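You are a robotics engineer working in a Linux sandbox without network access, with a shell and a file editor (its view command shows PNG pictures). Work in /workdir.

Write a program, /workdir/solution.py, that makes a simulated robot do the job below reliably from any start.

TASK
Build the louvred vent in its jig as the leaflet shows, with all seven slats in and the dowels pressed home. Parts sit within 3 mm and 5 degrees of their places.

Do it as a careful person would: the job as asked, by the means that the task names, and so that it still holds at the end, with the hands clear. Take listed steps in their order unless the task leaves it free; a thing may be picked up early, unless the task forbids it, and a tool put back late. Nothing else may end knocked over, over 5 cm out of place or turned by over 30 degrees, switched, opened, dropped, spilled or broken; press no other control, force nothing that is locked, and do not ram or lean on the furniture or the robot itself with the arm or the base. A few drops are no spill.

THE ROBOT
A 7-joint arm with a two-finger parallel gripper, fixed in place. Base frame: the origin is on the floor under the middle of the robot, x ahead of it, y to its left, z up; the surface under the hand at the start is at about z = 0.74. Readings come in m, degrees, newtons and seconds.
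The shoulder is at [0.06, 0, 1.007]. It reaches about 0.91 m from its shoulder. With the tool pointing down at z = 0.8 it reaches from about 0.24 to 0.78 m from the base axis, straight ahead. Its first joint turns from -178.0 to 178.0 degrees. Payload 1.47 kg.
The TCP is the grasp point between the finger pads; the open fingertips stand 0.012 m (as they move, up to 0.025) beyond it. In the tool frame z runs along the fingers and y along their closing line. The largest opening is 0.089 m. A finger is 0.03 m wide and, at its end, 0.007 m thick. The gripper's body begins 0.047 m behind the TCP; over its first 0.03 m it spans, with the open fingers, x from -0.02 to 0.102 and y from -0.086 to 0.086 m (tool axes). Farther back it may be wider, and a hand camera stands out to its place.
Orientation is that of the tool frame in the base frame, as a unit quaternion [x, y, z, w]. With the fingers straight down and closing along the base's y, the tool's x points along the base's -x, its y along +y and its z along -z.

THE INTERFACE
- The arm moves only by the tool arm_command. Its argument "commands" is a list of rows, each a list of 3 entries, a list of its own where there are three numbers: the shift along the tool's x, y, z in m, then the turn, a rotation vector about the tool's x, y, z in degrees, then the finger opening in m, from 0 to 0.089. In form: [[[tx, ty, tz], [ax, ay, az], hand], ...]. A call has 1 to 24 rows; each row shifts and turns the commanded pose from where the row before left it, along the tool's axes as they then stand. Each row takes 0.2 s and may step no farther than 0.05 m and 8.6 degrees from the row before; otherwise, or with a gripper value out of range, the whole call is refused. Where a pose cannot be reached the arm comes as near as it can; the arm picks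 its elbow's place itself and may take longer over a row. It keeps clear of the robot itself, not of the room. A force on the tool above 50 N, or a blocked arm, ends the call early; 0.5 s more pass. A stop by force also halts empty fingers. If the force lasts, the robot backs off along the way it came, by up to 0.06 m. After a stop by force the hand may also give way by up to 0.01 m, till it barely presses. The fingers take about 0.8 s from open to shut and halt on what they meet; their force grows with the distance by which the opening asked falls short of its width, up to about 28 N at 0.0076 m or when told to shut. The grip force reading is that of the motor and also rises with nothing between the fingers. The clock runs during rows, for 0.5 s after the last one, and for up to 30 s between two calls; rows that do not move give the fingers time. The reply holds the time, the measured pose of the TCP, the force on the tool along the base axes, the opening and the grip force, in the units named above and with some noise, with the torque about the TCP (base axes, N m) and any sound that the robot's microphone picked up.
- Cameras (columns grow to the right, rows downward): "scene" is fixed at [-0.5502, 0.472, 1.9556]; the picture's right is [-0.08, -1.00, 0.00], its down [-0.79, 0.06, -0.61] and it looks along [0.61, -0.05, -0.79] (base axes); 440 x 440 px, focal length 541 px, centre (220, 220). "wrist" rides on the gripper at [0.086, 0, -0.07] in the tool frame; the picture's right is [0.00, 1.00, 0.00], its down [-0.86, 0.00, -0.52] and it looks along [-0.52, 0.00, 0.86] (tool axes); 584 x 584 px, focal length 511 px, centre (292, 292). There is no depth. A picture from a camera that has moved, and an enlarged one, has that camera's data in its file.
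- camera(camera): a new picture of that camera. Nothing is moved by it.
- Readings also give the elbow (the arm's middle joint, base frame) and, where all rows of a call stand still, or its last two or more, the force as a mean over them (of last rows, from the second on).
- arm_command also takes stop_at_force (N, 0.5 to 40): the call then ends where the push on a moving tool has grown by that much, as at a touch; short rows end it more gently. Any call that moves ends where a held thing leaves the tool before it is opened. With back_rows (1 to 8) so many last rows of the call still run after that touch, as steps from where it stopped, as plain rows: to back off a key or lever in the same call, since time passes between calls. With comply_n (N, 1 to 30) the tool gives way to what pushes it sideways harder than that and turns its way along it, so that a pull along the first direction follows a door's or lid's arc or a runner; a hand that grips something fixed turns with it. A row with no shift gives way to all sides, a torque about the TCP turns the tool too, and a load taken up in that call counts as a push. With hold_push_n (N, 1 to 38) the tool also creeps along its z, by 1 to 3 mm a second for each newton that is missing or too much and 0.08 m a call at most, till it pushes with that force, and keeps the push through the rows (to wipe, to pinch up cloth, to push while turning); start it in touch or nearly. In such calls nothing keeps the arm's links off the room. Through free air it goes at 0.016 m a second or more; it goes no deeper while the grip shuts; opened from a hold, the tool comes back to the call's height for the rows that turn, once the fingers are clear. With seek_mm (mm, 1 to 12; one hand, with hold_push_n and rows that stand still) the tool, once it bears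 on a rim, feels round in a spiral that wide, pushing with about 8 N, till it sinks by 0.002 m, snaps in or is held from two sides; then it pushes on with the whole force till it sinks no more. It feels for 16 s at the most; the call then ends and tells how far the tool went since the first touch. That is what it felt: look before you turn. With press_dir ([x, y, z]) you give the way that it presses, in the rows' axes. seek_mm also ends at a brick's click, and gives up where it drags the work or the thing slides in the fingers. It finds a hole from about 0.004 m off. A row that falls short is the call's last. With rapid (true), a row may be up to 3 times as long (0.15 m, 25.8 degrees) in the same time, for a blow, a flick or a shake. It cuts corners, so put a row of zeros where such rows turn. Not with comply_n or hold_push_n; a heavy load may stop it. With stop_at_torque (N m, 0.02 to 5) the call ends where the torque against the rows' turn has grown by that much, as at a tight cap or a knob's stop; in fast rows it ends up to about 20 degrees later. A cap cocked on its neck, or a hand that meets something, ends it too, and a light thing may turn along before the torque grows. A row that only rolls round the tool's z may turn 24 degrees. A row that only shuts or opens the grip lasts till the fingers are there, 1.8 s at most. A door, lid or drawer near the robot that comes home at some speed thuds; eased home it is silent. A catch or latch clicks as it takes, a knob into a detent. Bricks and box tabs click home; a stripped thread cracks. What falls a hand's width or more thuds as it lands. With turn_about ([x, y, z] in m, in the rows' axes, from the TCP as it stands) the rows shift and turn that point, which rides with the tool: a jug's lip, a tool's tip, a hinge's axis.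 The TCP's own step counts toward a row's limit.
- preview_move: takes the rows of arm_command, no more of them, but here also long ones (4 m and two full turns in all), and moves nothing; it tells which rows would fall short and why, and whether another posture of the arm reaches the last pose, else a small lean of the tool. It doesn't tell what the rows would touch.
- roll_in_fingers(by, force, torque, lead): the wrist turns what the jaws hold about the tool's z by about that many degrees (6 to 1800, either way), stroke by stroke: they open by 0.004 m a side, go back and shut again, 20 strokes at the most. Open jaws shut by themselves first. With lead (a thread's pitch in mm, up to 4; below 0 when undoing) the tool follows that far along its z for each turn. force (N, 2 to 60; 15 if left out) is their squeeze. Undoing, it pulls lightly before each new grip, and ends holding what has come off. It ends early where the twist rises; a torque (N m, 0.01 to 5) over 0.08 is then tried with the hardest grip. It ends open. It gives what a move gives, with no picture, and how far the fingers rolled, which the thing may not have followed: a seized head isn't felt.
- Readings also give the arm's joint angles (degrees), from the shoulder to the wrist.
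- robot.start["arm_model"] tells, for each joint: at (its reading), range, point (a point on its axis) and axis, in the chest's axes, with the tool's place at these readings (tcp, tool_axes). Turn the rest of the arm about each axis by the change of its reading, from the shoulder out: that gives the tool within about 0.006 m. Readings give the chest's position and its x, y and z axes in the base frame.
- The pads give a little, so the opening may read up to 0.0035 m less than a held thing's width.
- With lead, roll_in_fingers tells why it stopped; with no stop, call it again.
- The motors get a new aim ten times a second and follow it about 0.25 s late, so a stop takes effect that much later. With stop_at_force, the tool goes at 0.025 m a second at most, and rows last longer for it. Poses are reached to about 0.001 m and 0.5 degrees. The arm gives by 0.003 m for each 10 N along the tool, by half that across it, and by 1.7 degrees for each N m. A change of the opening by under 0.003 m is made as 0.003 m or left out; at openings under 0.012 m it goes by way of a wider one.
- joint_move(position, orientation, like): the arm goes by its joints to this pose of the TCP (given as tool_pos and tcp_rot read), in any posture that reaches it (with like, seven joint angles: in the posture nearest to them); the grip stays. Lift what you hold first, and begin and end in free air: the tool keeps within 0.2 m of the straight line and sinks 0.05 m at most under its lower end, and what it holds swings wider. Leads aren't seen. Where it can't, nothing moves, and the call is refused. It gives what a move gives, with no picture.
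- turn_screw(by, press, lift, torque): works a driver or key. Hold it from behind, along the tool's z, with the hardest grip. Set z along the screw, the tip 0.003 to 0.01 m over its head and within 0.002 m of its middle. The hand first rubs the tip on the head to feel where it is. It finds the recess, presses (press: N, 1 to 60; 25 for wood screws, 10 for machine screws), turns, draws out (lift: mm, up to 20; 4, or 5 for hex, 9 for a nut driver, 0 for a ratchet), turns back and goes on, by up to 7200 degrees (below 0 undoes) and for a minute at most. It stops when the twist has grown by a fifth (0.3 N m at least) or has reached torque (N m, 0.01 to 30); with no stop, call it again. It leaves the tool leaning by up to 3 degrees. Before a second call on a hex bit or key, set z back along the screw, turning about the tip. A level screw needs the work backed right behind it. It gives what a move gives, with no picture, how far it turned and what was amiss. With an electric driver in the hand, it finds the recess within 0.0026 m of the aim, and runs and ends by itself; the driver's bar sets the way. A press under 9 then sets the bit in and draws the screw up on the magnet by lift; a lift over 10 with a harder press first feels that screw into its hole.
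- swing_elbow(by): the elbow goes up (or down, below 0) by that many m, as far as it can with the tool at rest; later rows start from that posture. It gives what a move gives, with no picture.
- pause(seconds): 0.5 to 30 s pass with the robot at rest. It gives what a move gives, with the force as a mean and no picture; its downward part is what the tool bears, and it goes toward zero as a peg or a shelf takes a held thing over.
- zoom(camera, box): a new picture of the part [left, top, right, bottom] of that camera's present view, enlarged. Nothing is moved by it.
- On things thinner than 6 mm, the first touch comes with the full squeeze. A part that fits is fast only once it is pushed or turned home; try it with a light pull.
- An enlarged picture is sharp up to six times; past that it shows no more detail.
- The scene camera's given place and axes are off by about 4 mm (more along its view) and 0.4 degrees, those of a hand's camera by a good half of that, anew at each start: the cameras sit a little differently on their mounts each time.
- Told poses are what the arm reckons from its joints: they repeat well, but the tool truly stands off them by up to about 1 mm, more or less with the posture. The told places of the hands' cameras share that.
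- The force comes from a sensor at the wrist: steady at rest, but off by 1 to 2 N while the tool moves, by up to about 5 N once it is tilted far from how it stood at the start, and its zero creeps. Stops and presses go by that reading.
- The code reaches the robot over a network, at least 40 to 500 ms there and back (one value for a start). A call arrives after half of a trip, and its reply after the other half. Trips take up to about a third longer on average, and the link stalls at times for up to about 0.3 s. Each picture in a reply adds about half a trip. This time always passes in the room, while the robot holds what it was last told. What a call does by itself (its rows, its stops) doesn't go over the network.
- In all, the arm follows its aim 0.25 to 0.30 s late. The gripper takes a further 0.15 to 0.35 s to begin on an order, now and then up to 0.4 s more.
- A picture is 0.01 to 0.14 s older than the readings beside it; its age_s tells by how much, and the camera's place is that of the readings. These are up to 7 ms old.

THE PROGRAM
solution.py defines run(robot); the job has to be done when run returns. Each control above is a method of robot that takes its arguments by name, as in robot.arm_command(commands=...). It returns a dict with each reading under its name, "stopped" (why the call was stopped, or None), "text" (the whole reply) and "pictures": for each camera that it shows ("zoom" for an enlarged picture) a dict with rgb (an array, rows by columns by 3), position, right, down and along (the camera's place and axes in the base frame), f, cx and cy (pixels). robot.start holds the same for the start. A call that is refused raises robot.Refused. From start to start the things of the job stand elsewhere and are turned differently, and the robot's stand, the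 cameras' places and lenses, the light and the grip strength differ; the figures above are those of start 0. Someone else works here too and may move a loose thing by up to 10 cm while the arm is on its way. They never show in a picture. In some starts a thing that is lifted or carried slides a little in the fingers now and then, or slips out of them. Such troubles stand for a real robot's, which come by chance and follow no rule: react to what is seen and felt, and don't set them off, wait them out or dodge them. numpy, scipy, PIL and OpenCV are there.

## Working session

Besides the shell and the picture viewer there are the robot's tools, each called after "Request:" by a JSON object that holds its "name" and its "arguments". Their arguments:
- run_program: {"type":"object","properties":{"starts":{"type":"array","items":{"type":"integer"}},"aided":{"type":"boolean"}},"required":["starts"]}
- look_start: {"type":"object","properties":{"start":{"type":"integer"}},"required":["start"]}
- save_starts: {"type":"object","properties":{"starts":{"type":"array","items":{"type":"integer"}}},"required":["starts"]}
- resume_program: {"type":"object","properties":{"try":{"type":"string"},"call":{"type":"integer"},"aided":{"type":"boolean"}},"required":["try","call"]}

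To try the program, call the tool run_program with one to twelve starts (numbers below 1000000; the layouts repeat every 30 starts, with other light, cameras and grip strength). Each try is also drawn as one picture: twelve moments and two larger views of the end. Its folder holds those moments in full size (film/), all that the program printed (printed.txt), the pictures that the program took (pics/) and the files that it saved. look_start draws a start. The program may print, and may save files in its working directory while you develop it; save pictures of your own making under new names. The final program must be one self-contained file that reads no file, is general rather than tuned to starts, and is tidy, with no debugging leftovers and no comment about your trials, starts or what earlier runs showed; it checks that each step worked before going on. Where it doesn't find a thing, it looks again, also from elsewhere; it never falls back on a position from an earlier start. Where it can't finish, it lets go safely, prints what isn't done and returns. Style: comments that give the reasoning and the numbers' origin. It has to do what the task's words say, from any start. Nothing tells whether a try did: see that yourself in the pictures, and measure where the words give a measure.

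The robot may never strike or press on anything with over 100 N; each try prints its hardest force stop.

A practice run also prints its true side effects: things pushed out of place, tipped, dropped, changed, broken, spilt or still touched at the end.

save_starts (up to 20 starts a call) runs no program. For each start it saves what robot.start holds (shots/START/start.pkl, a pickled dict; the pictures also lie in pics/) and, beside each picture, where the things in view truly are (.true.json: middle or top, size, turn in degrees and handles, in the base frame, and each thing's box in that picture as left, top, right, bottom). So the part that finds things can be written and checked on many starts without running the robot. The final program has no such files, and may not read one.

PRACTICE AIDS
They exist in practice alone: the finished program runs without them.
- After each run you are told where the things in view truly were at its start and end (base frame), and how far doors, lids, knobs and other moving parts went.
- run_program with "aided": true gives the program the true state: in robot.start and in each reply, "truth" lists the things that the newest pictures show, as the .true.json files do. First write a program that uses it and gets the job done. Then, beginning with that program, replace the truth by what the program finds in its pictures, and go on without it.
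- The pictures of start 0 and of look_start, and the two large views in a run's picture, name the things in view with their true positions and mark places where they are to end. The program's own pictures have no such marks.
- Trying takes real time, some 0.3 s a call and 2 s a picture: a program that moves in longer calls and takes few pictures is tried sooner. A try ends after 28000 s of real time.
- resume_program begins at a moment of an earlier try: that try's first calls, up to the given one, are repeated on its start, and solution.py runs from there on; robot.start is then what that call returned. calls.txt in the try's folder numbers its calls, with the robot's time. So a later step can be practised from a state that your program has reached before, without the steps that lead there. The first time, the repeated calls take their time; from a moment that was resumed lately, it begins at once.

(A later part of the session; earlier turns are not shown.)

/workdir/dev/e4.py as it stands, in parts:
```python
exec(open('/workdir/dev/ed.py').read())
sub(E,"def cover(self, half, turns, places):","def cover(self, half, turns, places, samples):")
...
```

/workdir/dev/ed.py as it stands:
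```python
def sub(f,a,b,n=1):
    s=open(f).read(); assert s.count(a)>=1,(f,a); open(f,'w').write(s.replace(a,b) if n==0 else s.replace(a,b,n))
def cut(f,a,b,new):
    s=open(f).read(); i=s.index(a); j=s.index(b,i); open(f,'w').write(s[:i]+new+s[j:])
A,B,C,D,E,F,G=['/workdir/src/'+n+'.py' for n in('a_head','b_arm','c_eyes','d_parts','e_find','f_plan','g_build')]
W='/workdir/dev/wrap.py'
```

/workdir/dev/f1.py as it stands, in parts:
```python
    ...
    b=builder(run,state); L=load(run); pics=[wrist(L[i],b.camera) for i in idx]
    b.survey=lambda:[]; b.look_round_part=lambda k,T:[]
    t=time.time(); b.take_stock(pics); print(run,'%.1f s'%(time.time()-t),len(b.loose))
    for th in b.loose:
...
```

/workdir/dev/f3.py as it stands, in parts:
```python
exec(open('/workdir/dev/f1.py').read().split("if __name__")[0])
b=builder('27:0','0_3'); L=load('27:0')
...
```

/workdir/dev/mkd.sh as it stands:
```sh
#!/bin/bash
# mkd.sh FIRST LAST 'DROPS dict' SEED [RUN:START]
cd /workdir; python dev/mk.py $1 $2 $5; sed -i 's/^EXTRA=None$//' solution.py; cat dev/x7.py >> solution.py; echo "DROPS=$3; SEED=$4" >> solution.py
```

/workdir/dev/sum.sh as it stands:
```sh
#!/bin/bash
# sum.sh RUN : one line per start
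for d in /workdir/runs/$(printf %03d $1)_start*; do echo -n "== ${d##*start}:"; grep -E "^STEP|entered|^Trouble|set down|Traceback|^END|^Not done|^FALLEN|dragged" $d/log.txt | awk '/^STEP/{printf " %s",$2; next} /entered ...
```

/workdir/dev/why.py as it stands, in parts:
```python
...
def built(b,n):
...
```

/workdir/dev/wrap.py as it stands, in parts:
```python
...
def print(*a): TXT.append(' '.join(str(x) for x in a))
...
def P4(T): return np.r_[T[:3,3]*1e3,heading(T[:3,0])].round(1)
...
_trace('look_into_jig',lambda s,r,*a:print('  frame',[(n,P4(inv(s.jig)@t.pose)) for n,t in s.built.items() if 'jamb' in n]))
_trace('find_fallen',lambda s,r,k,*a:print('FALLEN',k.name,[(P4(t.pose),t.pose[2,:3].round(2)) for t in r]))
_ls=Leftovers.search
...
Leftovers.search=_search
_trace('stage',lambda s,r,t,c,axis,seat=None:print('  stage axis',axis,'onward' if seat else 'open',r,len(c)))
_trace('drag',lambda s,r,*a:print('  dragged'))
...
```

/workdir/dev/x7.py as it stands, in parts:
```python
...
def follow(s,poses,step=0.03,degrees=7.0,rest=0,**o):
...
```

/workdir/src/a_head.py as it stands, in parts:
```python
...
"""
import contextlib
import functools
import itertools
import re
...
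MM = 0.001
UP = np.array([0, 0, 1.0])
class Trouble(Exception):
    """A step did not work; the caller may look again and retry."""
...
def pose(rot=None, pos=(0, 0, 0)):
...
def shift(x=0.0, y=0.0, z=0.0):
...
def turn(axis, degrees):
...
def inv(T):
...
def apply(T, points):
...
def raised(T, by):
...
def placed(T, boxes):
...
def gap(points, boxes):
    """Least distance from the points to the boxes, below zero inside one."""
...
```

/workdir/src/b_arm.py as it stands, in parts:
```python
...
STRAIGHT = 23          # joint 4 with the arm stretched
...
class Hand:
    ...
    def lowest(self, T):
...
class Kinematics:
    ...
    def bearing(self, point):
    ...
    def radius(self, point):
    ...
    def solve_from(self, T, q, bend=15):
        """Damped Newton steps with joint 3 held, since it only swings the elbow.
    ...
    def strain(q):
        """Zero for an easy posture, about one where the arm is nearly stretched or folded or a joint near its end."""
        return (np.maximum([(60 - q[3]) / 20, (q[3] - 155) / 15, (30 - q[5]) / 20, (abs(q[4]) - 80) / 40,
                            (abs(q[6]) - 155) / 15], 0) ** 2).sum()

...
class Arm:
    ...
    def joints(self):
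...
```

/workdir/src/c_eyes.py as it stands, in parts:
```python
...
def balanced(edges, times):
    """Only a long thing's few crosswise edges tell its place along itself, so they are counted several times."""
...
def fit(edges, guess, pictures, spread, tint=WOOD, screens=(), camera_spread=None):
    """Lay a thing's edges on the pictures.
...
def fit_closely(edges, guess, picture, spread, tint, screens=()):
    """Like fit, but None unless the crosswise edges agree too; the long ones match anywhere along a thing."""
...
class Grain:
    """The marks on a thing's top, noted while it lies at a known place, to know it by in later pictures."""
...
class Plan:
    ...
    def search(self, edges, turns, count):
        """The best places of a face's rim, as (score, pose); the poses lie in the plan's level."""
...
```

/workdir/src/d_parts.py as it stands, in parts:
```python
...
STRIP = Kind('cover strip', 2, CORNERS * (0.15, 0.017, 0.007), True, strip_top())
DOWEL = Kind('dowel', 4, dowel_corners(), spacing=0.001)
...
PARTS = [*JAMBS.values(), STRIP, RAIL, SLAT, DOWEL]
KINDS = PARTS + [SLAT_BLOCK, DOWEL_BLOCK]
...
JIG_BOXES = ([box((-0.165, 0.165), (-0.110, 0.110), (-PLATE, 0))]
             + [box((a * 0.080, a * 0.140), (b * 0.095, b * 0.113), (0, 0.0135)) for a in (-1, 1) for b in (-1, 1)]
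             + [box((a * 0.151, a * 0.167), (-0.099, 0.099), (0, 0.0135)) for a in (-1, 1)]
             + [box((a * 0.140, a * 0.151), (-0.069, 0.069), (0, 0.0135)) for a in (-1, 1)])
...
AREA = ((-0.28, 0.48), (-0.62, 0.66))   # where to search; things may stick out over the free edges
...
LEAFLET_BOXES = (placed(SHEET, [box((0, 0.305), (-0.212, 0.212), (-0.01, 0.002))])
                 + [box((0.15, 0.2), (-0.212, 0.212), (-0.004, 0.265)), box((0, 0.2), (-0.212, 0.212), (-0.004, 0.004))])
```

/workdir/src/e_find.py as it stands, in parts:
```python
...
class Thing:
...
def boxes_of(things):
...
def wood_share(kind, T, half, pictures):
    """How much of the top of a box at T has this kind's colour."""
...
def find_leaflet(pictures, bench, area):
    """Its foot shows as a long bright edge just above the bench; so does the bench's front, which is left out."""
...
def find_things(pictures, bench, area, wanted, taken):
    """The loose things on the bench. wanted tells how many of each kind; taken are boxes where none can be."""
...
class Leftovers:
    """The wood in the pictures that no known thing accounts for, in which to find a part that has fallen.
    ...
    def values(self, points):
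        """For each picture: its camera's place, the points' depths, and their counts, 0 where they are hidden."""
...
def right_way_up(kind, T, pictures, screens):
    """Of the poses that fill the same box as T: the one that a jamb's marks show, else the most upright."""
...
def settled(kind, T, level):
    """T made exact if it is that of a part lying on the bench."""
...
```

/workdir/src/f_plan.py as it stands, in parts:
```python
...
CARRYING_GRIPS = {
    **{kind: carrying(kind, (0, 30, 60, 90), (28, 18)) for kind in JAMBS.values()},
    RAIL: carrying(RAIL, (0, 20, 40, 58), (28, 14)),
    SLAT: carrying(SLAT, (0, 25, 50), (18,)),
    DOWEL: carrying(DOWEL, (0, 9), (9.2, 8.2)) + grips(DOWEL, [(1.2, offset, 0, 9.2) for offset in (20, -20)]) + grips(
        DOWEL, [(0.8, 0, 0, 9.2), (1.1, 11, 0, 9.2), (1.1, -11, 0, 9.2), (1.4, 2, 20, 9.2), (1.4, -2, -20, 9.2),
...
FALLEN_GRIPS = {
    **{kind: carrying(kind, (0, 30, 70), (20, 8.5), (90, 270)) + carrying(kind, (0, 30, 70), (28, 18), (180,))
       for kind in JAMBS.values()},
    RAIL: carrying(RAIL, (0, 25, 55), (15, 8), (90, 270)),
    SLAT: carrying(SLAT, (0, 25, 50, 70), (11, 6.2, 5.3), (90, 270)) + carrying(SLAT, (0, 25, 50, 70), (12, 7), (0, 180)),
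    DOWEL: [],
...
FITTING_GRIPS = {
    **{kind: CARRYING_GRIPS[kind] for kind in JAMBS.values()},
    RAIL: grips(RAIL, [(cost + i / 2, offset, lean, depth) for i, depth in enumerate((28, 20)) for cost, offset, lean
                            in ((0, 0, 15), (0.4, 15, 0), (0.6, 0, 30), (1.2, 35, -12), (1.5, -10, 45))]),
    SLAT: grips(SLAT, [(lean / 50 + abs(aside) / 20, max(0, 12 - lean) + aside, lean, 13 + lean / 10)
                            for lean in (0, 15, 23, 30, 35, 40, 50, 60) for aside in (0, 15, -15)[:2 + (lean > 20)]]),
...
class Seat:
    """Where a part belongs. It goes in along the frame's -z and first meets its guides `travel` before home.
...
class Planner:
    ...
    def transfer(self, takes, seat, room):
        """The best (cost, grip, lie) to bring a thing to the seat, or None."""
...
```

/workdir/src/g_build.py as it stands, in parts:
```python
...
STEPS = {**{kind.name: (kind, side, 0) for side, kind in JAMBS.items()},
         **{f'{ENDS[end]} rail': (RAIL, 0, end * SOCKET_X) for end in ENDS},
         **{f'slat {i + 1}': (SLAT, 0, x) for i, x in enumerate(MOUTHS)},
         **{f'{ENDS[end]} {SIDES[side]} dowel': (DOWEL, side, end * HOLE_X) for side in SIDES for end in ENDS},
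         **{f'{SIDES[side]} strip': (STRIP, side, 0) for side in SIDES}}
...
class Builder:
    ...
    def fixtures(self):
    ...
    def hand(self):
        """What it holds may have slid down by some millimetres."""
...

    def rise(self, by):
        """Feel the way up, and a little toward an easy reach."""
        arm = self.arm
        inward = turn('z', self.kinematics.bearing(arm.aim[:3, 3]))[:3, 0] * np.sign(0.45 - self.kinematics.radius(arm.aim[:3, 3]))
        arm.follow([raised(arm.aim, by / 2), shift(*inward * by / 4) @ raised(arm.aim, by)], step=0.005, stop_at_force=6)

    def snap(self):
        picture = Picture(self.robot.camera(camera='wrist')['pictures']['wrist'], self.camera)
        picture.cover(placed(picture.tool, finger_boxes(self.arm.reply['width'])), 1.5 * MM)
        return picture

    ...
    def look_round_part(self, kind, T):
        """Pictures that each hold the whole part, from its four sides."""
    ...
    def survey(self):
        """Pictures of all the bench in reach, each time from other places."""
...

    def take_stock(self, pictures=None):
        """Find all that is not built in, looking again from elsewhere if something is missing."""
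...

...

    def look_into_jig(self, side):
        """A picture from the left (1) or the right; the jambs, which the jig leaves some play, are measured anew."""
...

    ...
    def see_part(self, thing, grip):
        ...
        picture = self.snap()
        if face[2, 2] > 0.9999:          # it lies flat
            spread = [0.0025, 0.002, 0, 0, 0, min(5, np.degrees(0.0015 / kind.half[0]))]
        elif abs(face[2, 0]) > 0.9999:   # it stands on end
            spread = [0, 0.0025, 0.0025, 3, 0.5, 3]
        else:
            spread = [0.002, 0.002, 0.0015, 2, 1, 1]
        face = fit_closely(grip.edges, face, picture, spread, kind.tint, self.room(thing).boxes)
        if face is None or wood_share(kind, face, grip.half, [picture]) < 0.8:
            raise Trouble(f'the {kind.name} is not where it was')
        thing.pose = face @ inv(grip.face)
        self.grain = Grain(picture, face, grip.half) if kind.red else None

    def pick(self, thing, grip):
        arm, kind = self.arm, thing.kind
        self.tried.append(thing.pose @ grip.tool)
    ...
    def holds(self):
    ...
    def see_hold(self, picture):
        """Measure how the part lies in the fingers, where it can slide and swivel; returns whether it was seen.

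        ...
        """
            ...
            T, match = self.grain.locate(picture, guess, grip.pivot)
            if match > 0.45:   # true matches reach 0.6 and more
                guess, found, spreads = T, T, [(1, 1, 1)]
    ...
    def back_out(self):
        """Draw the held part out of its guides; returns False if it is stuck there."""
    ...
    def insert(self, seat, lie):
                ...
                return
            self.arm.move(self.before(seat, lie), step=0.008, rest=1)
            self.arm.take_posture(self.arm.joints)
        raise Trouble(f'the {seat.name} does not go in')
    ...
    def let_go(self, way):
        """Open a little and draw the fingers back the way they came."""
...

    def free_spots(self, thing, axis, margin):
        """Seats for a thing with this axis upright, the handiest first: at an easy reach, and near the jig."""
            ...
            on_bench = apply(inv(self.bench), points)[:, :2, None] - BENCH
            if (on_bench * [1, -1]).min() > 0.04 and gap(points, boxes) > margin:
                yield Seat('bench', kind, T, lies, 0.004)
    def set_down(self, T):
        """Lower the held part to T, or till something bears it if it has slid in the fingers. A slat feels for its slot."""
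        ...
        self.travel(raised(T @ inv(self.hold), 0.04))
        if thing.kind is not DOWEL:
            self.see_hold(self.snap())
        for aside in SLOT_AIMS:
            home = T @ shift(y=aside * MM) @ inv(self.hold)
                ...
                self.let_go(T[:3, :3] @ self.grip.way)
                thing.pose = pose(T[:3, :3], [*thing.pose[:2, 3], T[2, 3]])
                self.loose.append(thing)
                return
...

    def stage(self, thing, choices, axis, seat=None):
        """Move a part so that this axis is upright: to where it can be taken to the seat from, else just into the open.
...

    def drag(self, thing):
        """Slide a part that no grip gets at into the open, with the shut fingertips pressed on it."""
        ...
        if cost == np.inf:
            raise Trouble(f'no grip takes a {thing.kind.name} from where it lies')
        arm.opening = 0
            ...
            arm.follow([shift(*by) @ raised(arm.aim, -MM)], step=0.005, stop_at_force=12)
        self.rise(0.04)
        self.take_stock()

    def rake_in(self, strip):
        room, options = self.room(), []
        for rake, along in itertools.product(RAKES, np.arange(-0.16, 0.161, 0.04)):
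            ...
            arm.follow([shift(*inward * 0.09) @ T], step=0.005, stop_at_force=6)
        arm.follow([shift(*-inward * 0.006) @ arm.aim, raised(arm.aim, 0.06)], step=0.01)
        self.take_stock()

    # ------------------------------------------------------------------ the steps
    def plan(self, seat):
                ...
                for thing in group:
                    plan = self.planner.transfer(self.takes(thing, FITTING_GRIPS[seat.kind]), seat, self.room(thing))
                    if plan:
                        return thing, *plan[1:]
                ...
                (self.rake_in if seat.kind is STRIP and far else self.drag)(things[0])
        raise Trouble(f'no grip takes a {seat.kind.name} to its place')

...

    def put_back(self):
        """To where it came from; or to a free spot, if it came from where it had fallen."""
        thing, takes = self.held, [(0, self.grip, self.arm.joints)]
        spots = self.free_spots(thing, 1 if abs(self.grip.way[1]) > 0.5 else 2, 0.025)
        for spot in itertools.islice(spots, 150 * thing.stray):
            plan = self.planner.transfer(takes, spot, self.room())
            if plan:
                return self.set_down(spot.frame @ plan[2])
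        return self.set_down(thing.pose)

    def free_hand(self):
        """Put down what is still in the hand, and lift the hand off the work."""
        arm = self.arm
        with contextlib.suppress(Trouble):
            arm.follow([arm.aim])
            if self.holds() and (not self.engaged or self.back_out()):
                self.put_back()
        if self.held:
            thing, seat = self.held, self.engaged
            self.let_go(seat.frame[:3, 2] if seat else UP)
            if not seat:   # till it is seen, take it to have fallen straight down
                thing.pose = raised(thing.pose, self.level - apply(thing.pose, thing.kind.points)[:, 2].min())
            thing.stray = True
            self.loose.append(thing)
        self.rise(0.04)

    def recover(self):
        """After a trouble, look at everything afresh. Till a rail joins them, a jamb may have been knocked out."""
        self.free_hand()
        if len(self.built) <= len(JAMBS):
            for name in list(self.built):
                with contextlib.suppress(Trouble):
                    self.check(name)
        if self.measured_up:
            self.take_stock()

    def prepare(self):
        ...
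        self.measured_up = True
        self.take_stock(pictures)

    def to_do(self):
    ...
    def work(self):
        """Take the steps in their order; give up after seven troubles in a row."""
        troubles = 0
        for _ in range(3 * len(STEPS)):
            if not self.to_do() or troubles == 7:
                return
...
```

```bash
cd /workdir; cp -r src src_bak28; cat > /tmp/e1.py <<'EOF'
exec(open('/workdir/dev/ed.py').read())
sub(A,"import contextlib\n","import contextlib\nimport copy\n")
sub(B,'''        """Zero for an easy posture, about one where the arm is nearly stretched or folded or a joint near its end."""
        return (np.maximum([(60 - q[3]) / 20, (q[3] - 155) / 15, (30 - q[5]) / 20, (abs(q[4]) - 80) / 40,
                            (abs(q[6]) - 155) / 15], 0) ** 2).sum()''',
'''        """Zero for an easy posture, about one where the arm is nearly stretched or folded, or a joint near its end.

        Turned by more than about 105 degrees, the arm comes near the robot's body.
        """
        return (np.maximum([(abs(q[0]) - 100) / 7, (60 - q[3]) / 20, (q[3] - 155) / 15, (abs(q[4]) - 80) / 40,
                            (30 - q[5]) / 20, (abs(q[6]) - 155) / 15], 0) ** 2).sum()''')
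cut(G,'    def rise(self, by):','    def snap(self):','''    def rise(self, by):
        """Feel the way up, and a little toward an easy reach; a stretched arm cannot go straight up at all."""
        arm, at = self.arm, self.arm.aim[:3, 3]
        inward = turn('z', self.kinematics.bearing(at))[:3, 0] * np.sign(0.45 - self.kinematics.radius(at))
        shares = (0.4, 0.8) if arm.joints[3] < STRAIGHT + 22 else (0, 0.25)
        arm.follow([shift(*inward * by * share) @ raised(arm.aim, up) for share, up in zip(shares, (by / 2, by))],
                   step=0.005, stop_at_force=6)

''')
cut(G,'    def take_stock(self','    def look_into_jig(','''    def take_stock(self, needed, pictures=None):
        """Find what is not built in. For the kinds that are needed now, seek fallen parts too and look twice."""
        wanted = {kind: kind.count - sum(thing.kind is kind for thing in self.built.values()) for kind in KINDS}
        pictures, before = pictures or self.survey(), self.loose

        def missing(kind):
            return wanted[kind] - sum(thing.kind is kind for thing in self.loose)

        for last in (False, True):
            leaflet = find_leaflet(pictures, self.bench, AREA)
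            self.leaflet = self.leaflet if leaflet is None else leaflet
            self.loose = find_things(pictures, self.bench, AREA, wanted, self.fixtures())
            # What does not show again may be hidden by a fallen part. It stays listed and is checked when its turn comes.
            for thing in sorted(before, key=lambda thing: thing.stray):
                twins = boxes_of(other for other in self.loose if other.kind is thing.kind)
                if missing(thing.kind) and (thing.kind not in needed if thing.stray else
                                            gap(apply(thing.pose, thing.kind.points), twins) > 0.018):
                    self.loose.append(thing)
            for kind in needed:
                guesses = [thing.pose for thing in before if thing.kind is kind and thing.stray]
                while missing(kind) and (last or guesses) and self.find_fallen(kind, pictures, guesses):
                    pass
            if last or self.leaflet is not None and not any(missing(kind) for kind in needed):
                return
            pictures = pictures + self.survey()

    def find_fallen(self, kind, pictures, guesses):
        """Look for a part that may lie any way up, first in the survey and then from close by; returns whether it is found."""
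        known = self.loose + list(self.built.values())
        alike = boxes_of(thing for thing in known if thing.kind.red == kind.red)
        alike += [] if self.leaflet is None else placed(self.leaflet, LEAFLET_BOXES)   # its drawings have the parts' colours
        unlike = boxes_of(thing for thing in known if thing.kind.red != kind.red) + placed(self.jig, JIG_BOXES[:1])
        (unlike if kind.red else alike).extend(placed(self.jig, JIG_BOXES[1:]))
        screens, swing = alike + unlike, np.degrees(2 * MM / kind.half)
        T, cover = Leftovers(pictures, kind.red, self.bench, alike, unlike).search(kind.half, guesses)
        # A part that lies on others of its colour hardly stands out from above, so also look where it was lost.
        for T in [T] * int(cover > 0.3) + guesses[:1]:
            pictures = pictures + self.look_round_part(kind, T)
            T, cover = Leftovers(pictures, kind.red, self.bench, alike, unlike).search(kind.half, [T] + guesses)
            if cover < 0.5:
                continue
            for _ in range(2):
                T, share, _ = fit(balanced(kind.outline, 4), T, pictures,
                                  [0.004, 0.002, 0.002, min(swing[1:]), swing[0], swing[0]], kind.tint, screens)
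            if share > 0.53:   # true parts reach 0.6 and more, look-alikes 0.47
                self.loose.append(Thing(kind, right_way_up(kind, settled(kind, T, self.level), pictures, screens), stray=True))
                return True
        return False

''')
cut(G,"        if face[2, 2] > 0.9999:          # it lies flat","        thing.pose = face @ inv(grip.face)",'''        if face[2, 2] > 0.9999:          # it lies flat
            spread = [0.0025, 0.002, 0, 0, 0, min(5, np.degrees(0.0015 / kind.half[0]))]
        elif abs(face[2, 0]) > 0.9999:   # it stands on end, and a slat leans in its slot by up to 5 degrees
            spread = [0, 0.004, 0.0025, 3, 0.5, 4]
        else:
            spread = [0.002, 0.002, 0.0015, 2, 1, 1]
        screens = self.room(thing).boxes
        found = fit_closely(grip.edges, face, picture, spread, kind.tint, screens)
        if found is None and thing.stray:   # the grip on a fallen part may leave neither of its ends in view
            found = fit_closely(grip.edges, face, picture, [0, *spread[1:]], kind.tint, screens)
        if found is None or wood_share(kind, found, grip.half, [picture]) < 0.8:
            thing.stray = True
            raise Trouble(f'the {kind.name} is not where it was')
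''')
sub(G,'''        thing.pose = face @ inv(grip.face)
        self.grain = Grain(picture, face, grip.half)''','''        thing.pose = found @ inv(grip.face)
        self.grain = Grain(picture, found, grip.half)''')
sub(G,"if match > 0.45: ","if match > 0.52: ")
sub(G,'''            self.arm.move(self.before(seat, lie), step=0.008, rest=1)
''','''            if self.kinematics.solve_from(self.before(seat, lie), self.arm.joints) is None:
                raise Trouble(f'the {seat.name} has slid too far in the fingers')
            self.arm.move(self.before(seat, lie), step=0.008, rest=1)
''')
sub(G,'''        if thing.kind is not DOWEL:
            self.see_hold(self.snap())
        for aside''','''        seen = thing.kind is not DOWEL and self.see_hold(self.snap())
        for aside''')
sub(G,'''                thing.pose = pose(T[:3, :3], [*thing.pose[:2, 3], T[2, 3]])
''','''                on_something = seen and thing.pose[2, 3] > T[2, 3] + 5 * MM
                thing.pose = pose(T[:3, :3], [*thing.pose[:2, 3], (thing.pose if on_something else T)[2, 3]])
''')
cut(G,"    def stage(self","    def drag(self",'''    def stage(self, thing, choices, axis, onward, seat=None):
        """Move a part with one of these grips so that this axis is upright; returns whether that could be done.

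        Where it is put down, one of the onward grips has to take it, and to the seat if one is given.
        """
        planner, kind, room, options = self.planner, thing.kind, self.room(thing), []
        takes = list(itertools.islice(self.takes(thing, choices), 8))
        for spot in itertools.islice(self.free_spots(thing, axis), 150 * bool(takes)):
            for lie in spot.lies:
                move = planner.transfer(takes, Seat(spot.name, kind, spot.frame, [lie], spot.travel), room)
                if move:
                    there = planner.takes(Thing(kind, spot.frame @ lie), onward, room)
                    next_move = planner.transfer(there, seat, room) if seat else next(there, None)
                    if next_move:
                        options.append((move[0] + next_move[0], spot.frame @ lie, move[1]))
            if len(options) > 7:
                break
        if options:
            _, T, grip = min(options, key=lambda option: option[0])
            self.pick(thing, grip)
            self.set_down(T)
        return bool(options)

    def rearrange(self, thing, seat):
        """Bring a part that cannot be built in from where it lies one move nearer to that; returns whether it could.

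        One that lies on its side is stood on end, where the fingers get at its other faces. If it lies too
        cramped for the leaning hand that this takes, it is first moved into the open.
        """
        kind = thing.kind
        upright, sideways, inverted = ([grip for grip in FALLEN_GRIPS[kind] if round(grip.way[2]) == up] for up in (1, 0, -1))
        upright = CARRYING_GRIPS[kind] + upright * thing.stray
        tipping = [grip for grip in sideways + inverted if grip.lean >= 45]
        return self.stage(thing, upright, 2, FITTING_GRIPS[kind], seat) or thing.stray and (
            self.stage(thing, tipping, 0, upright)
            or self.stage(thing, sideways, 1, tipping)
            or self.stage(thing, upright + inverted, 2, upright + tipping))

''')
sub(G,"def free_spots(self, thing, axis, margin):","def free_spots(self, thing, axis):")
sub(G,"gap(points, boxes) > margin:","gap(points, boxes) > 0.025:")
sub(G,'''            raise Trouble(f'no grip takes a {thing.kind.name} from where it lies')''','''            raise Trouble(f'no grip takes the {thing.kind.name} from where it lies')''')
sub(G,'''        self.rise(0.04)
        self.take_stock()

    def rake_in''','''        self.rise(0.04)
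        thing.stray = True
        self.take_stock([thing.kind])

    def rake_in''')
sub(G,'''raised(arm.aim, 0.06)], step=0.01)
        self.take_stock()''','''raised(arm.aim, 0.06)], step=0.01)
        self.loose.remove(strip)
        self.take_stock([STRIP])''')
sub(G,'''                    plan = self.planner.transfer(self.takes(thing, FITTING_GRIPS[seat.kind]), seat, self.room(thing))
                    if plan:''','''                    # The grips for building in are too exact to be taken on a part that leans by over 4 degrees.
                    plan = thing.pose[2, 2] > 0.997 and self.planner.transfer(
                        self.takes(thing, FITTING_GRIPS[seat.kind]), seat, self.room(thing))
                    if plan:''')
sub(G,"no grip takes a {seat.kind.name} to its place","no grip takes the {seat.name} to its place")
cut(G,"    def put_back(self","    def recover(self",'''    def put_back(self):
        """To where it came from; or to a free spot, if it came from where it had fallen."""
        thing, grip = self.held, copy.copy(self.grip)
        grip.tool = inv(self.hold)
        for spot in itertools.islice(self.free_spots(thing, 1 if abs(grip.way[1]) > 0.5 else 2), 150 * thing.stray):
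            plan = self.planner.transfer([(0, grip, self.arm.joints)], spot, self.room())
            if plan:
                return self.set_down(spot.frame @ plan[2])
        return self.set_down(thing.pose)

    def free_hand(self):
        """Put down what is still in the hand, at worst on what lies under it, and lift the hand off the work."""
        arm = self.arm
        for attempt in range(3):
            with contextlib.suppress(Trouble):
                arm.follow([arm.aim])
                if not self.holds() or self.engaged and not self.back_out():
                    break
                if attempt == 2:
                    arm.follow([raised(arm.aim, self.level - self.hand().lowest(arm.aim) - 0.02)], step=0.005, stop_at_force=3)
                    break
                if attempt:
                    self.held.stray = True
                    self.rise(0.03)
                self.put_back()
        if self.held:
            thing, seat = self.held, self.engaged
            self.let_go(seat.frame[:3, 2] if seat else UP)
            if not seat:   # till it is seen, take it to have fallen straight down
                thing.pose = raised(thing.pose, self.level - apply(thing.pose, thing.kind.points)[:, 2].min())
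            thing.stray = True
            self.loose.append(thing)
        self.rise(0.04)

''')
sub(G,'''        if self.measured_up:
            self.take_stock()''','''        if self.measured_up:
            self.take_stock([STEPS[self.to_do()[0]][0]])''')
sub(G,"        self.take_stock(pictures)\n","        self.take_stock(PARTS, pictures)\n")
sub(G,"give up after seven troubles in a row","give up after ten troubles in a row")
sub(G,"troubles == 7","troubles == 10")
sub(W,"lambda s,r,k,*a:print('FALLEN',k.name,[(P4(t.pose),t.pose[2,:3].round(2)) for t in r])","lambda s,r,k,*a:print('FALLEN',k.name,[(P4(t.pose),t.pose[2,:3].round(2)) for t in s.loose[-1:]*r])")
sub(W,"lambda s,r,t,c,axis,seat=None:print('  stage axis',axis,'onward' if seat else 'open',r,len(c))","lambda s,r,t,c,axis,onw,seat=None:print('  stage axis',axis,'onward' if seat else 'open',r,len(c))")
sub('/workdir/dev/f1.py',"b.take_stock(pics)","b.take_stock([t.kind for t in b.loose if t.stray] or PARTS,pics)")
EOF
python /tmp/e1.py; sed -n '/^def gap/,/^def first_hit/p' src/a_head.py; OMP_NUM_THREADS=1 python dev/f1.py "[('23:2',0,range(14,30)),('23:3',1,range(18,34)),('23:9',1,range(29,45))]" 2>&1 | tail -30
```

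```text
def gap(points, boxes):
    """Least distance from the points to the boxes, below zero inside one."""
    middle = points.mean(0)
    reach = np.linalg.norm(points - middle, axis=1).max()
    least = 0.05
    for B, half in boxes:
        if np.linalg.norm(np.maximum(np.abs((middle - B[:3, 3]) @ B[:3, :3]) - half, 0)) - reach > max(least, 0):
            continue
        out = np.abs((points - B[:3, 3]) @ B[:3, :3]) - half
        least = min(least, (np.linalg.norm(np.maximum(out, 0), axis=1) + np.minimum(out.max(1), 0)).min())
    return least


def first_hit(eye, rays, boxes):
23:2 8.8 s 19
23:3 7.8 s 18
23:9 8.1 s 18
Traceback (most recent call last):
  File "/workdir/dev/f1.py", line 22, in <module>
    show(hcat(ims))
         ~~~~^^^^^
  File "/workdir/dev/meas.py", line 28, in hcat
    h=max(i.shape[0] for i in ims); return np.hstack([np.pad(i,((0,h-i.shape[0]),(0,4),(0,0))) for i in ims])
ValueError: max() iterable argument is empty
```

```bash
cd /workdir; python - <<'EOF'
exec(open('/workdir/dev/ed.py').read())
sub('/workdir/dev/f1.py',"    b.survey=lambda:[];","    [setattr(t,'stray',True) for t in b.loose if t.kind is list(STEPS.values())[state][0]]\n    b.survey=lambda:[];")
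EOF
OMP_NUM_THREADS=1 python dev/f1.py "[('23:2',0,range(14,30)),('23:3',1,range(18,34)),('23:9',1,range(29,45))]" 2>&1 | tail -30; dev/mkd.sh 0 8 'dict.fromkeys([0,2,4,5,6])' 1; python -c "import ast;ast.parse(open('/workdir/solution.py').read())"
```

```text
    leftovers 16 pics cover 4.63 (array([418.81, 265.  , 753.11, 170.68]), array([-0.  ,  1.  ,  0.01]))
    leftovers 16 pics cover 4.63 (array([418.81, 265.01, 753.2 , 170.59]), array([-0.01,  1.  ,  0.01]))
23:2 21.2 s 19
   left jamb [418.99 265.8  752.3   -9.42] [ 0. -1.  0.] []
    leftovers 16 pics cover 6.02 (array([ 178.79,  573.02,  755.25, -138.64]), array([0.  , 1.  , 0.09]))
    leftovers 16 pics cover 6.02 (array([ 179.41,  573.26,  753.62, -139.02]), array([-0.  ,  1.  ,  0.04]))
23:3 22.8 s 18
   right jamb [ 178.67  572.59  752.3  -138.6 ] [ 0. -1. -0.] []
    leftovers 16 pics cover 2.70 (array([ 331.33,  442.99,  771.41, -134.59]), array([ 0.03, -0.02, -1.  ]))
    leftovers 16 pics cover 2.72 (array([ 331.44,  443.08,  772.82, -134.62]), array([ 0.02, -0.01, -1.  ]))
23:9 22.6 s 18
   right jamb [332.44 443.92 773.38  44.9 ] [-0.01  0.    1.  ] ['right jamb']
```

Request:
{"name": "run_program", "arguments": {"starts": [0,4,6,13]}}

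```text
start 0: the program ran to its end; ended at 1916 s after 704 calls; force stops 0; side effects: louvre slat7 on the floor; picture: runs/029_start0/film.png
truly, at the start (base frame, m): jamb middle [0.227, 0.441, 0.763], turned -137.0 degrees; end rail middle [0.417, 0.106, 0.763], turned 55.0 degrees; cover strip middle [0.097, 0.594, 0.747], turned -137.0 degrees; jamb middle [0.265, 0.621, 0.763], turned 56.0 degrees; end rail middle [0.543, -0.032, 0.763], turned 167.0 degrees; cover strip middle [0.114, 0.751, 0.747], turned 45.0 degrees; slat middle [0.626, 0.286, 0.773], turned -45.0 degrees; slat middle [0.605, 0.263, 0.773], turned -45.0 degrees; slat middle [0.581, 0.244, 0.773], turned -45.0 degrees; slat middle [0.56, 0.221, 0.773], turned -45.0 degrees; slat middle [0.54, 0.197, 0.773], turned -45.0 degrees; slat middle [0.515, 0.178, 0.773], turned -45.0 degrees; slat middle [0.494, 0.155, 0.773], turned -45.0 degrees; dowel middle [0.357, 0.192, 0.745], turned 132.0 degrees; dowel middle [0.696, 0.191, 0.745], turned -138.0 degrees; dowel middle [0.744, 0.023, 0.745], turned 51.0 degrees
truly, at the end (base frame, m): jamb middle [0.288, 0.419, 0.775], turned -135.0 degrees; end rail middle [0.254, 0.268, 0.775], turned 45.0 degrees; cover strip middle [0.097, 0.594, 0.747], turned -137.0 degrees; jamb middle [0.405, 0.303, 0.775], turned -135.0 degrees; end rail middle [0.439, 0.453, 0.775], turned -135.0 degrees; cover strip middle [0.114, 0.751, 0.747], turned 45.0 degrees; slat middle [0.626, 0.286, 0.773], turned -45.0 degrees; slat middle [0.346, 0.361, 0.777], turned 135.0 degrees; slat middle [0.325, 0.338, 0.777], turned 135.0 degrees; slat middle [0.302, 0.317, 0.777], turned 135.0 degrees; slat middle [0.512, 0.172, 0.824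], turned 45.0 degrees; slat middle [0.281, 0.295, 0.777], turned 135.0 degrees; dowel middle [0.516, 0.334, 0.745], turned -101.0 degrees; leaflet middle [0.628, 0.506, 0.873], turned -45.0 degrees; slat block middle [0.56, 0.221, 0.752], turned -45.0 degrees
Trouble: the left jamb is not where it was.; Trouble: DROPPED.; Trouble: DROPPED.; Trouble: DROPPED.; Trouble: DROPPED.; Trouble: a pose is out of reach.; Trouble: DROPPED.; END call 704 t 1914.9 real 1757

start 4: the program ran to its end; ended at 2940 s after 1111 calls; force stops 0; side effects: none; picture: runs/029_start4/film.png
truly, at the start (base frame, m): jamb middle [0.217, 0.429, 0.763], turned -138.0 degrees; end rail middle [0.413, 0.074, 0.763], turned 44.0 degrees; cover strip middle [0.099, 0.558, 0.747], turned 46.0 degrees; jamb middle [0.214, 0.517, 0.763], turned -128.0 degrees; end rail middle [0.503, 0.043, 0.763], turned 43.0 degrees; cover strip middle [0.189, 0.741, 0.747], turned 47.0 degrees; slat middle [0.608, 0.277, 0.773], turned -37.0 degrees; slat middle [0.591, 0.251, 0.773], turned -37.0 degrees; slat middle [0.569, 0.229, 0.773], turned -37.0 degrees; slat middle [0.552, 0.203, 0.773], turned -37.0 degrees; slat middle [0.535, 0.177, 0.773], turned -37.0 degrees; slat middle [0.513, 0.155, 0.773], turned -37.0 degrees; slat middle [0.496, 0.129, 0.773], turned -37.0 degrees; dowel middle [0.698, 0.405, 0.745], turned -32.0 degrees; dowel middle [0.395, 0.155, 0.745], turned 80.0 degrees; dowel middle [0.361, 0.069, 0.745], turned -109.0 degrees
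truly, at the end (base frame, m): jamb middle [0.288, 0.418, 0.775], turned -135.0 degrees; end rail middle [0.254, 0.268, 0.775], turned 45.0 degrees; cover strip middle [0.099, 0.558, 0.747], turned 46.0 degrees; jamb middle [0.405, 0.302, 0.775], turned -135.0 degrees; end rail middle [0.439, 0.453, 0.775], turned 45.0 degrees; cover strip middle [0.189, 0.741, 0.747], turned 47.0 degrees; slat middle [0.609, 0.281, 0.773], turned -37.0 degrees; slat middle [0.593, 0.255, 0.773], turned -37.0 degrees; slat middle [0.324, 0.338, 0.777], turned 135.0 degrees; slat middle [0.347, 0.36, 0.777], turned -45.0 degrees; slat middle [0.302, 0.316, 0.777], turned 135.0 degrees; slat middle [0.409, 0.214, 0.748], turned 46.0 degrees; slat middle [0.281, 0.294, 0.777], turned 135.0 degrees; dowel middle [0.395, 0.15, 0.745], turned 80.0 degrees; dowel middle [0.361, 0.069, 0.745], turned -109.0 degrees; leaflet middle [0.541, 0.626, 0.873], turned -35.0 degrees
Trouble: DROPPED.; Trouble: the left jamb is not where it was.; Trouble: DROPPED.; Trouble: DROPPED.; Trouble: DROPPED.; Trouble: the slat 2 is not seen in its place.; Trouble: the slat is not where it was.; Trouble: the slat is not seen in the fingers.; Trouble: the slat is not seen in the fingers.; Trouble: DROPPED.; END call 1111 t 2938.8 real 2858

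start 6: the program ran to its end; ended at 2583 s after 1069 calls; force stops 0; side effects: none; picture: runs/029_start6/film.png
truly, at the start (base frame, m): jamb middle [0.18, 0.504, 0.763], turned 43.0 degrees; end rail middle [0.322, 0.127, 0.763], turned 43.0 degrees; cover strip middle [0.081, 0.626, 0.747], turned 46.0 degrees; jamb middle [0.173, 0.616, 0.763], turned -144.0 degrees; end rail middle [0.594, -0.031, 0.763], turned 129.0 degrees; cover strip middle [0.006, 0.665, 0.747], turned -133.0 degrees; slat middle [0.601, 0.332, 0.773], turned -52.0 degrees; slat middle [0.578, 0.311, 0.773], turned -52.0 degrees; slat middle [0.551, 0.295, 0.773], turned -52.0 degrees; slat middle [0.528, 0.274, 0.773], turned -52.0 degrees; slat middle [0.504, 0.253, 0.773], turned -52.0 degrees; slat middle [0.478, 0.237, 0.773], turned -52.0 degrees; slat middle [0.454, 0.217, 0.773], turned -52.0 degrees; dowel middle [0.522, 0.129, 0.745], turned -5.0 degrees; dowel middle [0.718, 0.211, 0.745], turned -132.0 degrees; dowel middle [0.364, 0.219, 0.745], turned 100.0 degrees
truly, at the end (base frame, m): jamb middle [0.347, 0.451, 0.785], turned 25.0 degrees; end rail middle [0.264, 0.321, 0.775], turned 26.0 degrees; cover strip middle [0.081, 0.626, 0.747], turned 46.0 degrees; jamb middle [0.418, 0.303, 0.788], turned -154.0 degrees; end rail middle [0.5, 0.433, 0.794], turned -154.0 degrees; cover strip middle [0.006, 0.665, 0.747], turned -133.0 degrees; slat middle [0.601, 0.332, 0.773], turned -52.0 degrees; slat middle [0.601, 0.283, 0.773], turned -52.0 degrees; slat middle [0.575, 0.266, 0.773], turned -52.0 degrees; slat middle [0.548, 0.251, 0.773], turned -52.0 degrees; slat middle [0.521, 0.235, 0.773], turned -52.0 degrees; slat middle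 [0.494, 0.217, 0.773], turned -52.0 degrees; slat middle [0.218, 0.309, 0.765], turned 126.0 degrees; dowel middle [0.522, 0.129, 0.745], turned -5.0 degrees; dowel middle [0.362, 0.201, 0.745], turned -84.0 degrees; dowel middle [0.422, 0.166, 0.745], turned 88.0 degrees
Trouble: DROPPED.; Trouble: DROPPED.; Trouble: DROPPED.; Trouble: the slat does not go into its slot.; Trouble: the slat is not where it was.; Trouble: the slat is not where it was.; Trouble: the slat is not where it was.; Trouble: the slat 1 is not seen in its place.; Trouble: the slat 1 is not seen in its place.; Trouble: the slat 1 does not go in.; Trouble: the slat 1 is not seen in its place.; Trouble: the slat 1 has slid too far in the fingers.; Not done slat 1; END call 1069 t 2582.5 real 2431

start 13: the program ran to its end; ended at 1189 s after 538 calls; force stops 0; side effects: louvre end1 on the floor; picture: runs/029_start13/film.png
truly, at the start (base frame, m): jamb middle [0.209, 0.52, 0.763], turned -138.0 degrees; end rail middle [0.409, 0.129, 0.763], turned 54.0 degrees; cover strip middle [0.117, 0.661, 0.747], turned 46.0 degrees; jamb middle [0.15, 0.613, 0.763], turned -132.0 degrees; end rail middle [0.381, 0.254, 0.763], turned 136.0 degrees; cover strip middle [0.145, 0.812, 0.747], turned 38.0 degrees; slat middle [0.628, 0.367, 0.773], turned -43.0 degrees; slat middle [0.608, 0.343, 0.773], turned -43.0 degrees; slat middle [0.584, 0.323, 0.773], turned -43.0 degrees; slat middle [0.565, 0.299, 0.773], turned -43.0 degrees; slat middle [0.545, 0.275, 0.773], turned -43.0 degrees; slat middle [0.521, 0.255, 0.773], turned -43.0 degrees; slat middle [0.502, 0.23, 0.773], turned -43.0 degrees; dowel middle [0.722, 0.258, 0.745], turned 143.0 degrees; dowel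 middle [0.548, 0.079, 0.745], turned -128.0 degrees; dowel middle [0.478, 0.179, 0.745], turned 115.0 degrees
truly, at the end (base frame, m): jamb middle [0.289, 0.49, 0.775], turned -135.0 degrees; cover strip middle [0.117, 0.661, 0.747], turned 46.0 degrees; jamb middle [0.405, 0.374, 0.775], turned -135.0 degrees; end rail middle [0.254, 0.34, 0.775], turned -135.0 degrees; cover strip middle [0.145, 0.812, 0.747], turned 38.0 degrees; slat middle [0.628, 0.367, 0.773], turned -43.0 degrees; slat middle [0.608, 0.343, 0.773], turned -43.0 degrees; slat middle [0.584, 0.323, 0.773], turned -43.0 degrees; slat middle [0.565, 0.299, 0.773], turned -43.0 degrees; slat middle [0.545, 0.275, 0.773], turned -43.0 degrees; slat middle [0.521, 0.255, 0.773], turned -43.0 degrees; slat middle [0.502, 0.23, 0.773], turned -43.0 degrees; dowel middle [0.478, 0.179, 0.745], turned 115.0 degrees
Trouble: DROPPED.; Trouble: DROPPED.; Trouble: no end rail is to be found.; Trouble: no end rail is to be found.; Trouble: no end rail is to be found.; Trouble: no end rail is to be found.; Trouble: no end rail is to be found.; Trouble: no end rail is to be found.; Trouble: no end rail is to be found.; Trouble: no end rail is to be found.; Trouble: no end rail is to be found.; Trouble: no end rail is to be found.; Not done far rail; END call 538 t 1188.6 real 1240
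```

```bash
cd /workdir; dev/sum.sh 29; cat > dev/lg.sh <<'EOF'
#!/bin/bash
# lg.sh RUN START FROM TO : condensed log
f=/workdir/runs/$(printf %03d $1)_start$2/log.txt
grep -n "" $f | sed -n "$3,$4p" | grep -vE " at \[|fit (calibrate|see_frame|look_into|right_way|<lambda>)|:  frame|STOCK|    call |stage axis . .* False" | cut -c1-${5:-150}
EOF
chmod +x dev/lg.sh; grep -n "^STEP\|^Trouble\|^DROP" runs/029_start0/log.txt | cut -c1-100
```

```text
== 0: 0[left jamb is not where it was.] 0[DROPPED.] 0 1 2[DROPPED.] 2 3 4[DROPPED.]FF 4 5[DROPPED.]FFFF 5d[a pose is out of reach.]F 5 6[DROPPED.]FF 6 7 END 1914.9
== 13: 0[DROPPED.] 0 1 2[DROPPED.]FF 2 3[no end rail is to be found.]F 3[no end rail is to be found.]F 3[no end rail is to be found.]F 3[no end rail is to be found.]F 3[no end rail is to be found.]F 3[no end rail is to be found.]F 3[no end rail is to be found.]F 3[no end rail is to be found.]F 3[no end rail is to be found.]F 3[no end rail is to be found.][Not done far rail] END 1188.6
== 4: 0[DROPPED.]F 0[left jamb is not where it was.]F 0ddd 1 2[DROPPED.] 2 3 4[DROPPED.]F 4d 5[DROPPED.]F 5[slat 2 is not seen in its place.]FF 5d[slat is not where it was.]FFFF 5xxx[slat is not seen in the fingers.]dFFFF 5x[slat is not seen in the fingers.]FFFFFF 5d 6[DROPPED.]FF 6x 7dd END 2938.8
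== 6: 0[DROPPED.]F 0dd 1 2[DROPPED.]F 2d 3 4[DROPPED.]F 4d[slat does not go into its slot.]dF 4d[slat is not where it was.]F 4[slat is not where it was.]F 4[slat is not where it was.]F 4dx[slat 1 is not seen in its place.]F 4d[slat 1 is not seen in its place.]F 4dxxxxxxxx[slat 1 does not go in.] 4x[slat 1 is not seen in its place.]FF 4xxx[slat 1 has slid too far in the fingers.][Not done slat 1]d END 2582.5
21:STEP 0 left jamb call 31 t 74.0 real 65
24:Trouble: the left jamb is not where it was.
36:STEP 0 left jamb call 56 t 132.1 real 110
42:DROP f 0.30 [232.3 438.  854.6  44.3]
43:Trouble: DROPPED.
55:STEP 0 left jamb call 88 t 204.6 real 166
75:STEP 1 right jamb call 105 t 254.2 real 209
97:STEP 2 near rail call 124 t 304.9 real 259
103:DROP f 0.12 [408.3 120.  874.7 144.4]
104:Trouble: DROPPED.
128:STEP 2 near rail call 165 t 397.2 real 331
150:STEP 3 far rail call 181 t 445.0 real 365
176:STEP 4 slat 1 call 222 t 535.3 real 439
182:DROP f 1.05 [221.6 244.5 854.  -75.9]
183:Trouble: DROPPED.
234:STEP 4 slat 1 call 321 t 821.1 real 681
255:STEP 5 slat 2 call 340 t 879.0 real 729
261:DROP f 0.82 [278.4 269.  880.9 -93.6]
262:Trouble: DROPPED.
324:STEP 5 slat 2 call 458 t 1246.6 real 1078
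348:Trouble: a pose is out of reach.
375:STEP 5 slat 2 call 538 t 1461.7 real 1301
396:STEP 6 slat 3 call 560 t 1522.0 real 1368
402:DROP f 0.04 [569.6 248.  893.6 139.2]
403:Trouble: DROPPED.
451:STEP 6 slat 3 call 657 t 1790.0 real 1644
472:STEP 7 slat 4 call 679 t 1858.1 real 1704
```

```bash
cd /workdir; for f in runs/0{1,2}*_start*/log.txt; do grep -n "slipped out\|left the tool" $f | grep -v TEXT | head -20 | while IFS=: read n rest; do case "$rest" in *"left the tool"*) p=$(head -$n $f | grep "picked" | tail -1 | cut -c9-25); a=$(head -$n $f | grep " at \[" | tail -1 | cut -c8-36); r=$(tail -n +$n $f | grep -m1 "recover call" | cut -c16-); echo "$(echo $f | cut -c6-16) $p $a $(echo $rest | grep -o 'row [0-9]*') -> $r";; esac; done; done
```

```text
017_start3/  right jamb grip  [201.4 553.  848.4  48.7] q [ row 10 -> 
017_start3/  right jamb grip  [201.4 553.  848.4  48.7] q [ row 10 -> 
017_start9/  right jamb grip  [ 78.  677.4 847.3  39.3] q [ row 8 -> 
017_start9/  right jamb grip  [ 78.  677.4 847.3  39.3] q [ row 8 -> 
021_start8/  dowel grip [-20. [460.5  27.4 832.2  81.9] q [ row 12 -> 
023_start2/  left jamb grip [ [411.6 220.7 848.2  -8. ] q [ row 4 -> 
023_start3/  right jamb grip  [201.5 553.1 848.2  48.6] q [ row 5 -> 
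023_start5/  cover strip grip [ -12.8  697.4  832.  -124.8] row 5 -> 
023_start9/  right jamb grip  [ 56.8 612.9 847.2  40. ] q [ row 4 -> 
025_start5/  end rail grip [  [381.6 103.8 851.4 128.5] q [ row 6 -> 
025_start8/  dowel grip [-20. [380.1 146.1 832.2  96. ] q [ row 4 -> 
025_start8/  dowel grip [-20. [453.  188.5 832.2 105.5] q [ row 4 -> 
027_start11  right jamb grip  [504.3 513.5 847.9   3.6] q [ row 23 -> 192 w 0.0 [502.5 183.4 854.2   0.1]
027_start4/  slat grip [   5. [ 190.8  515.9  831.7 -135. ] row 17 -> 510 w 0.0301 [410.4 358.1 896.8 135.3]
```

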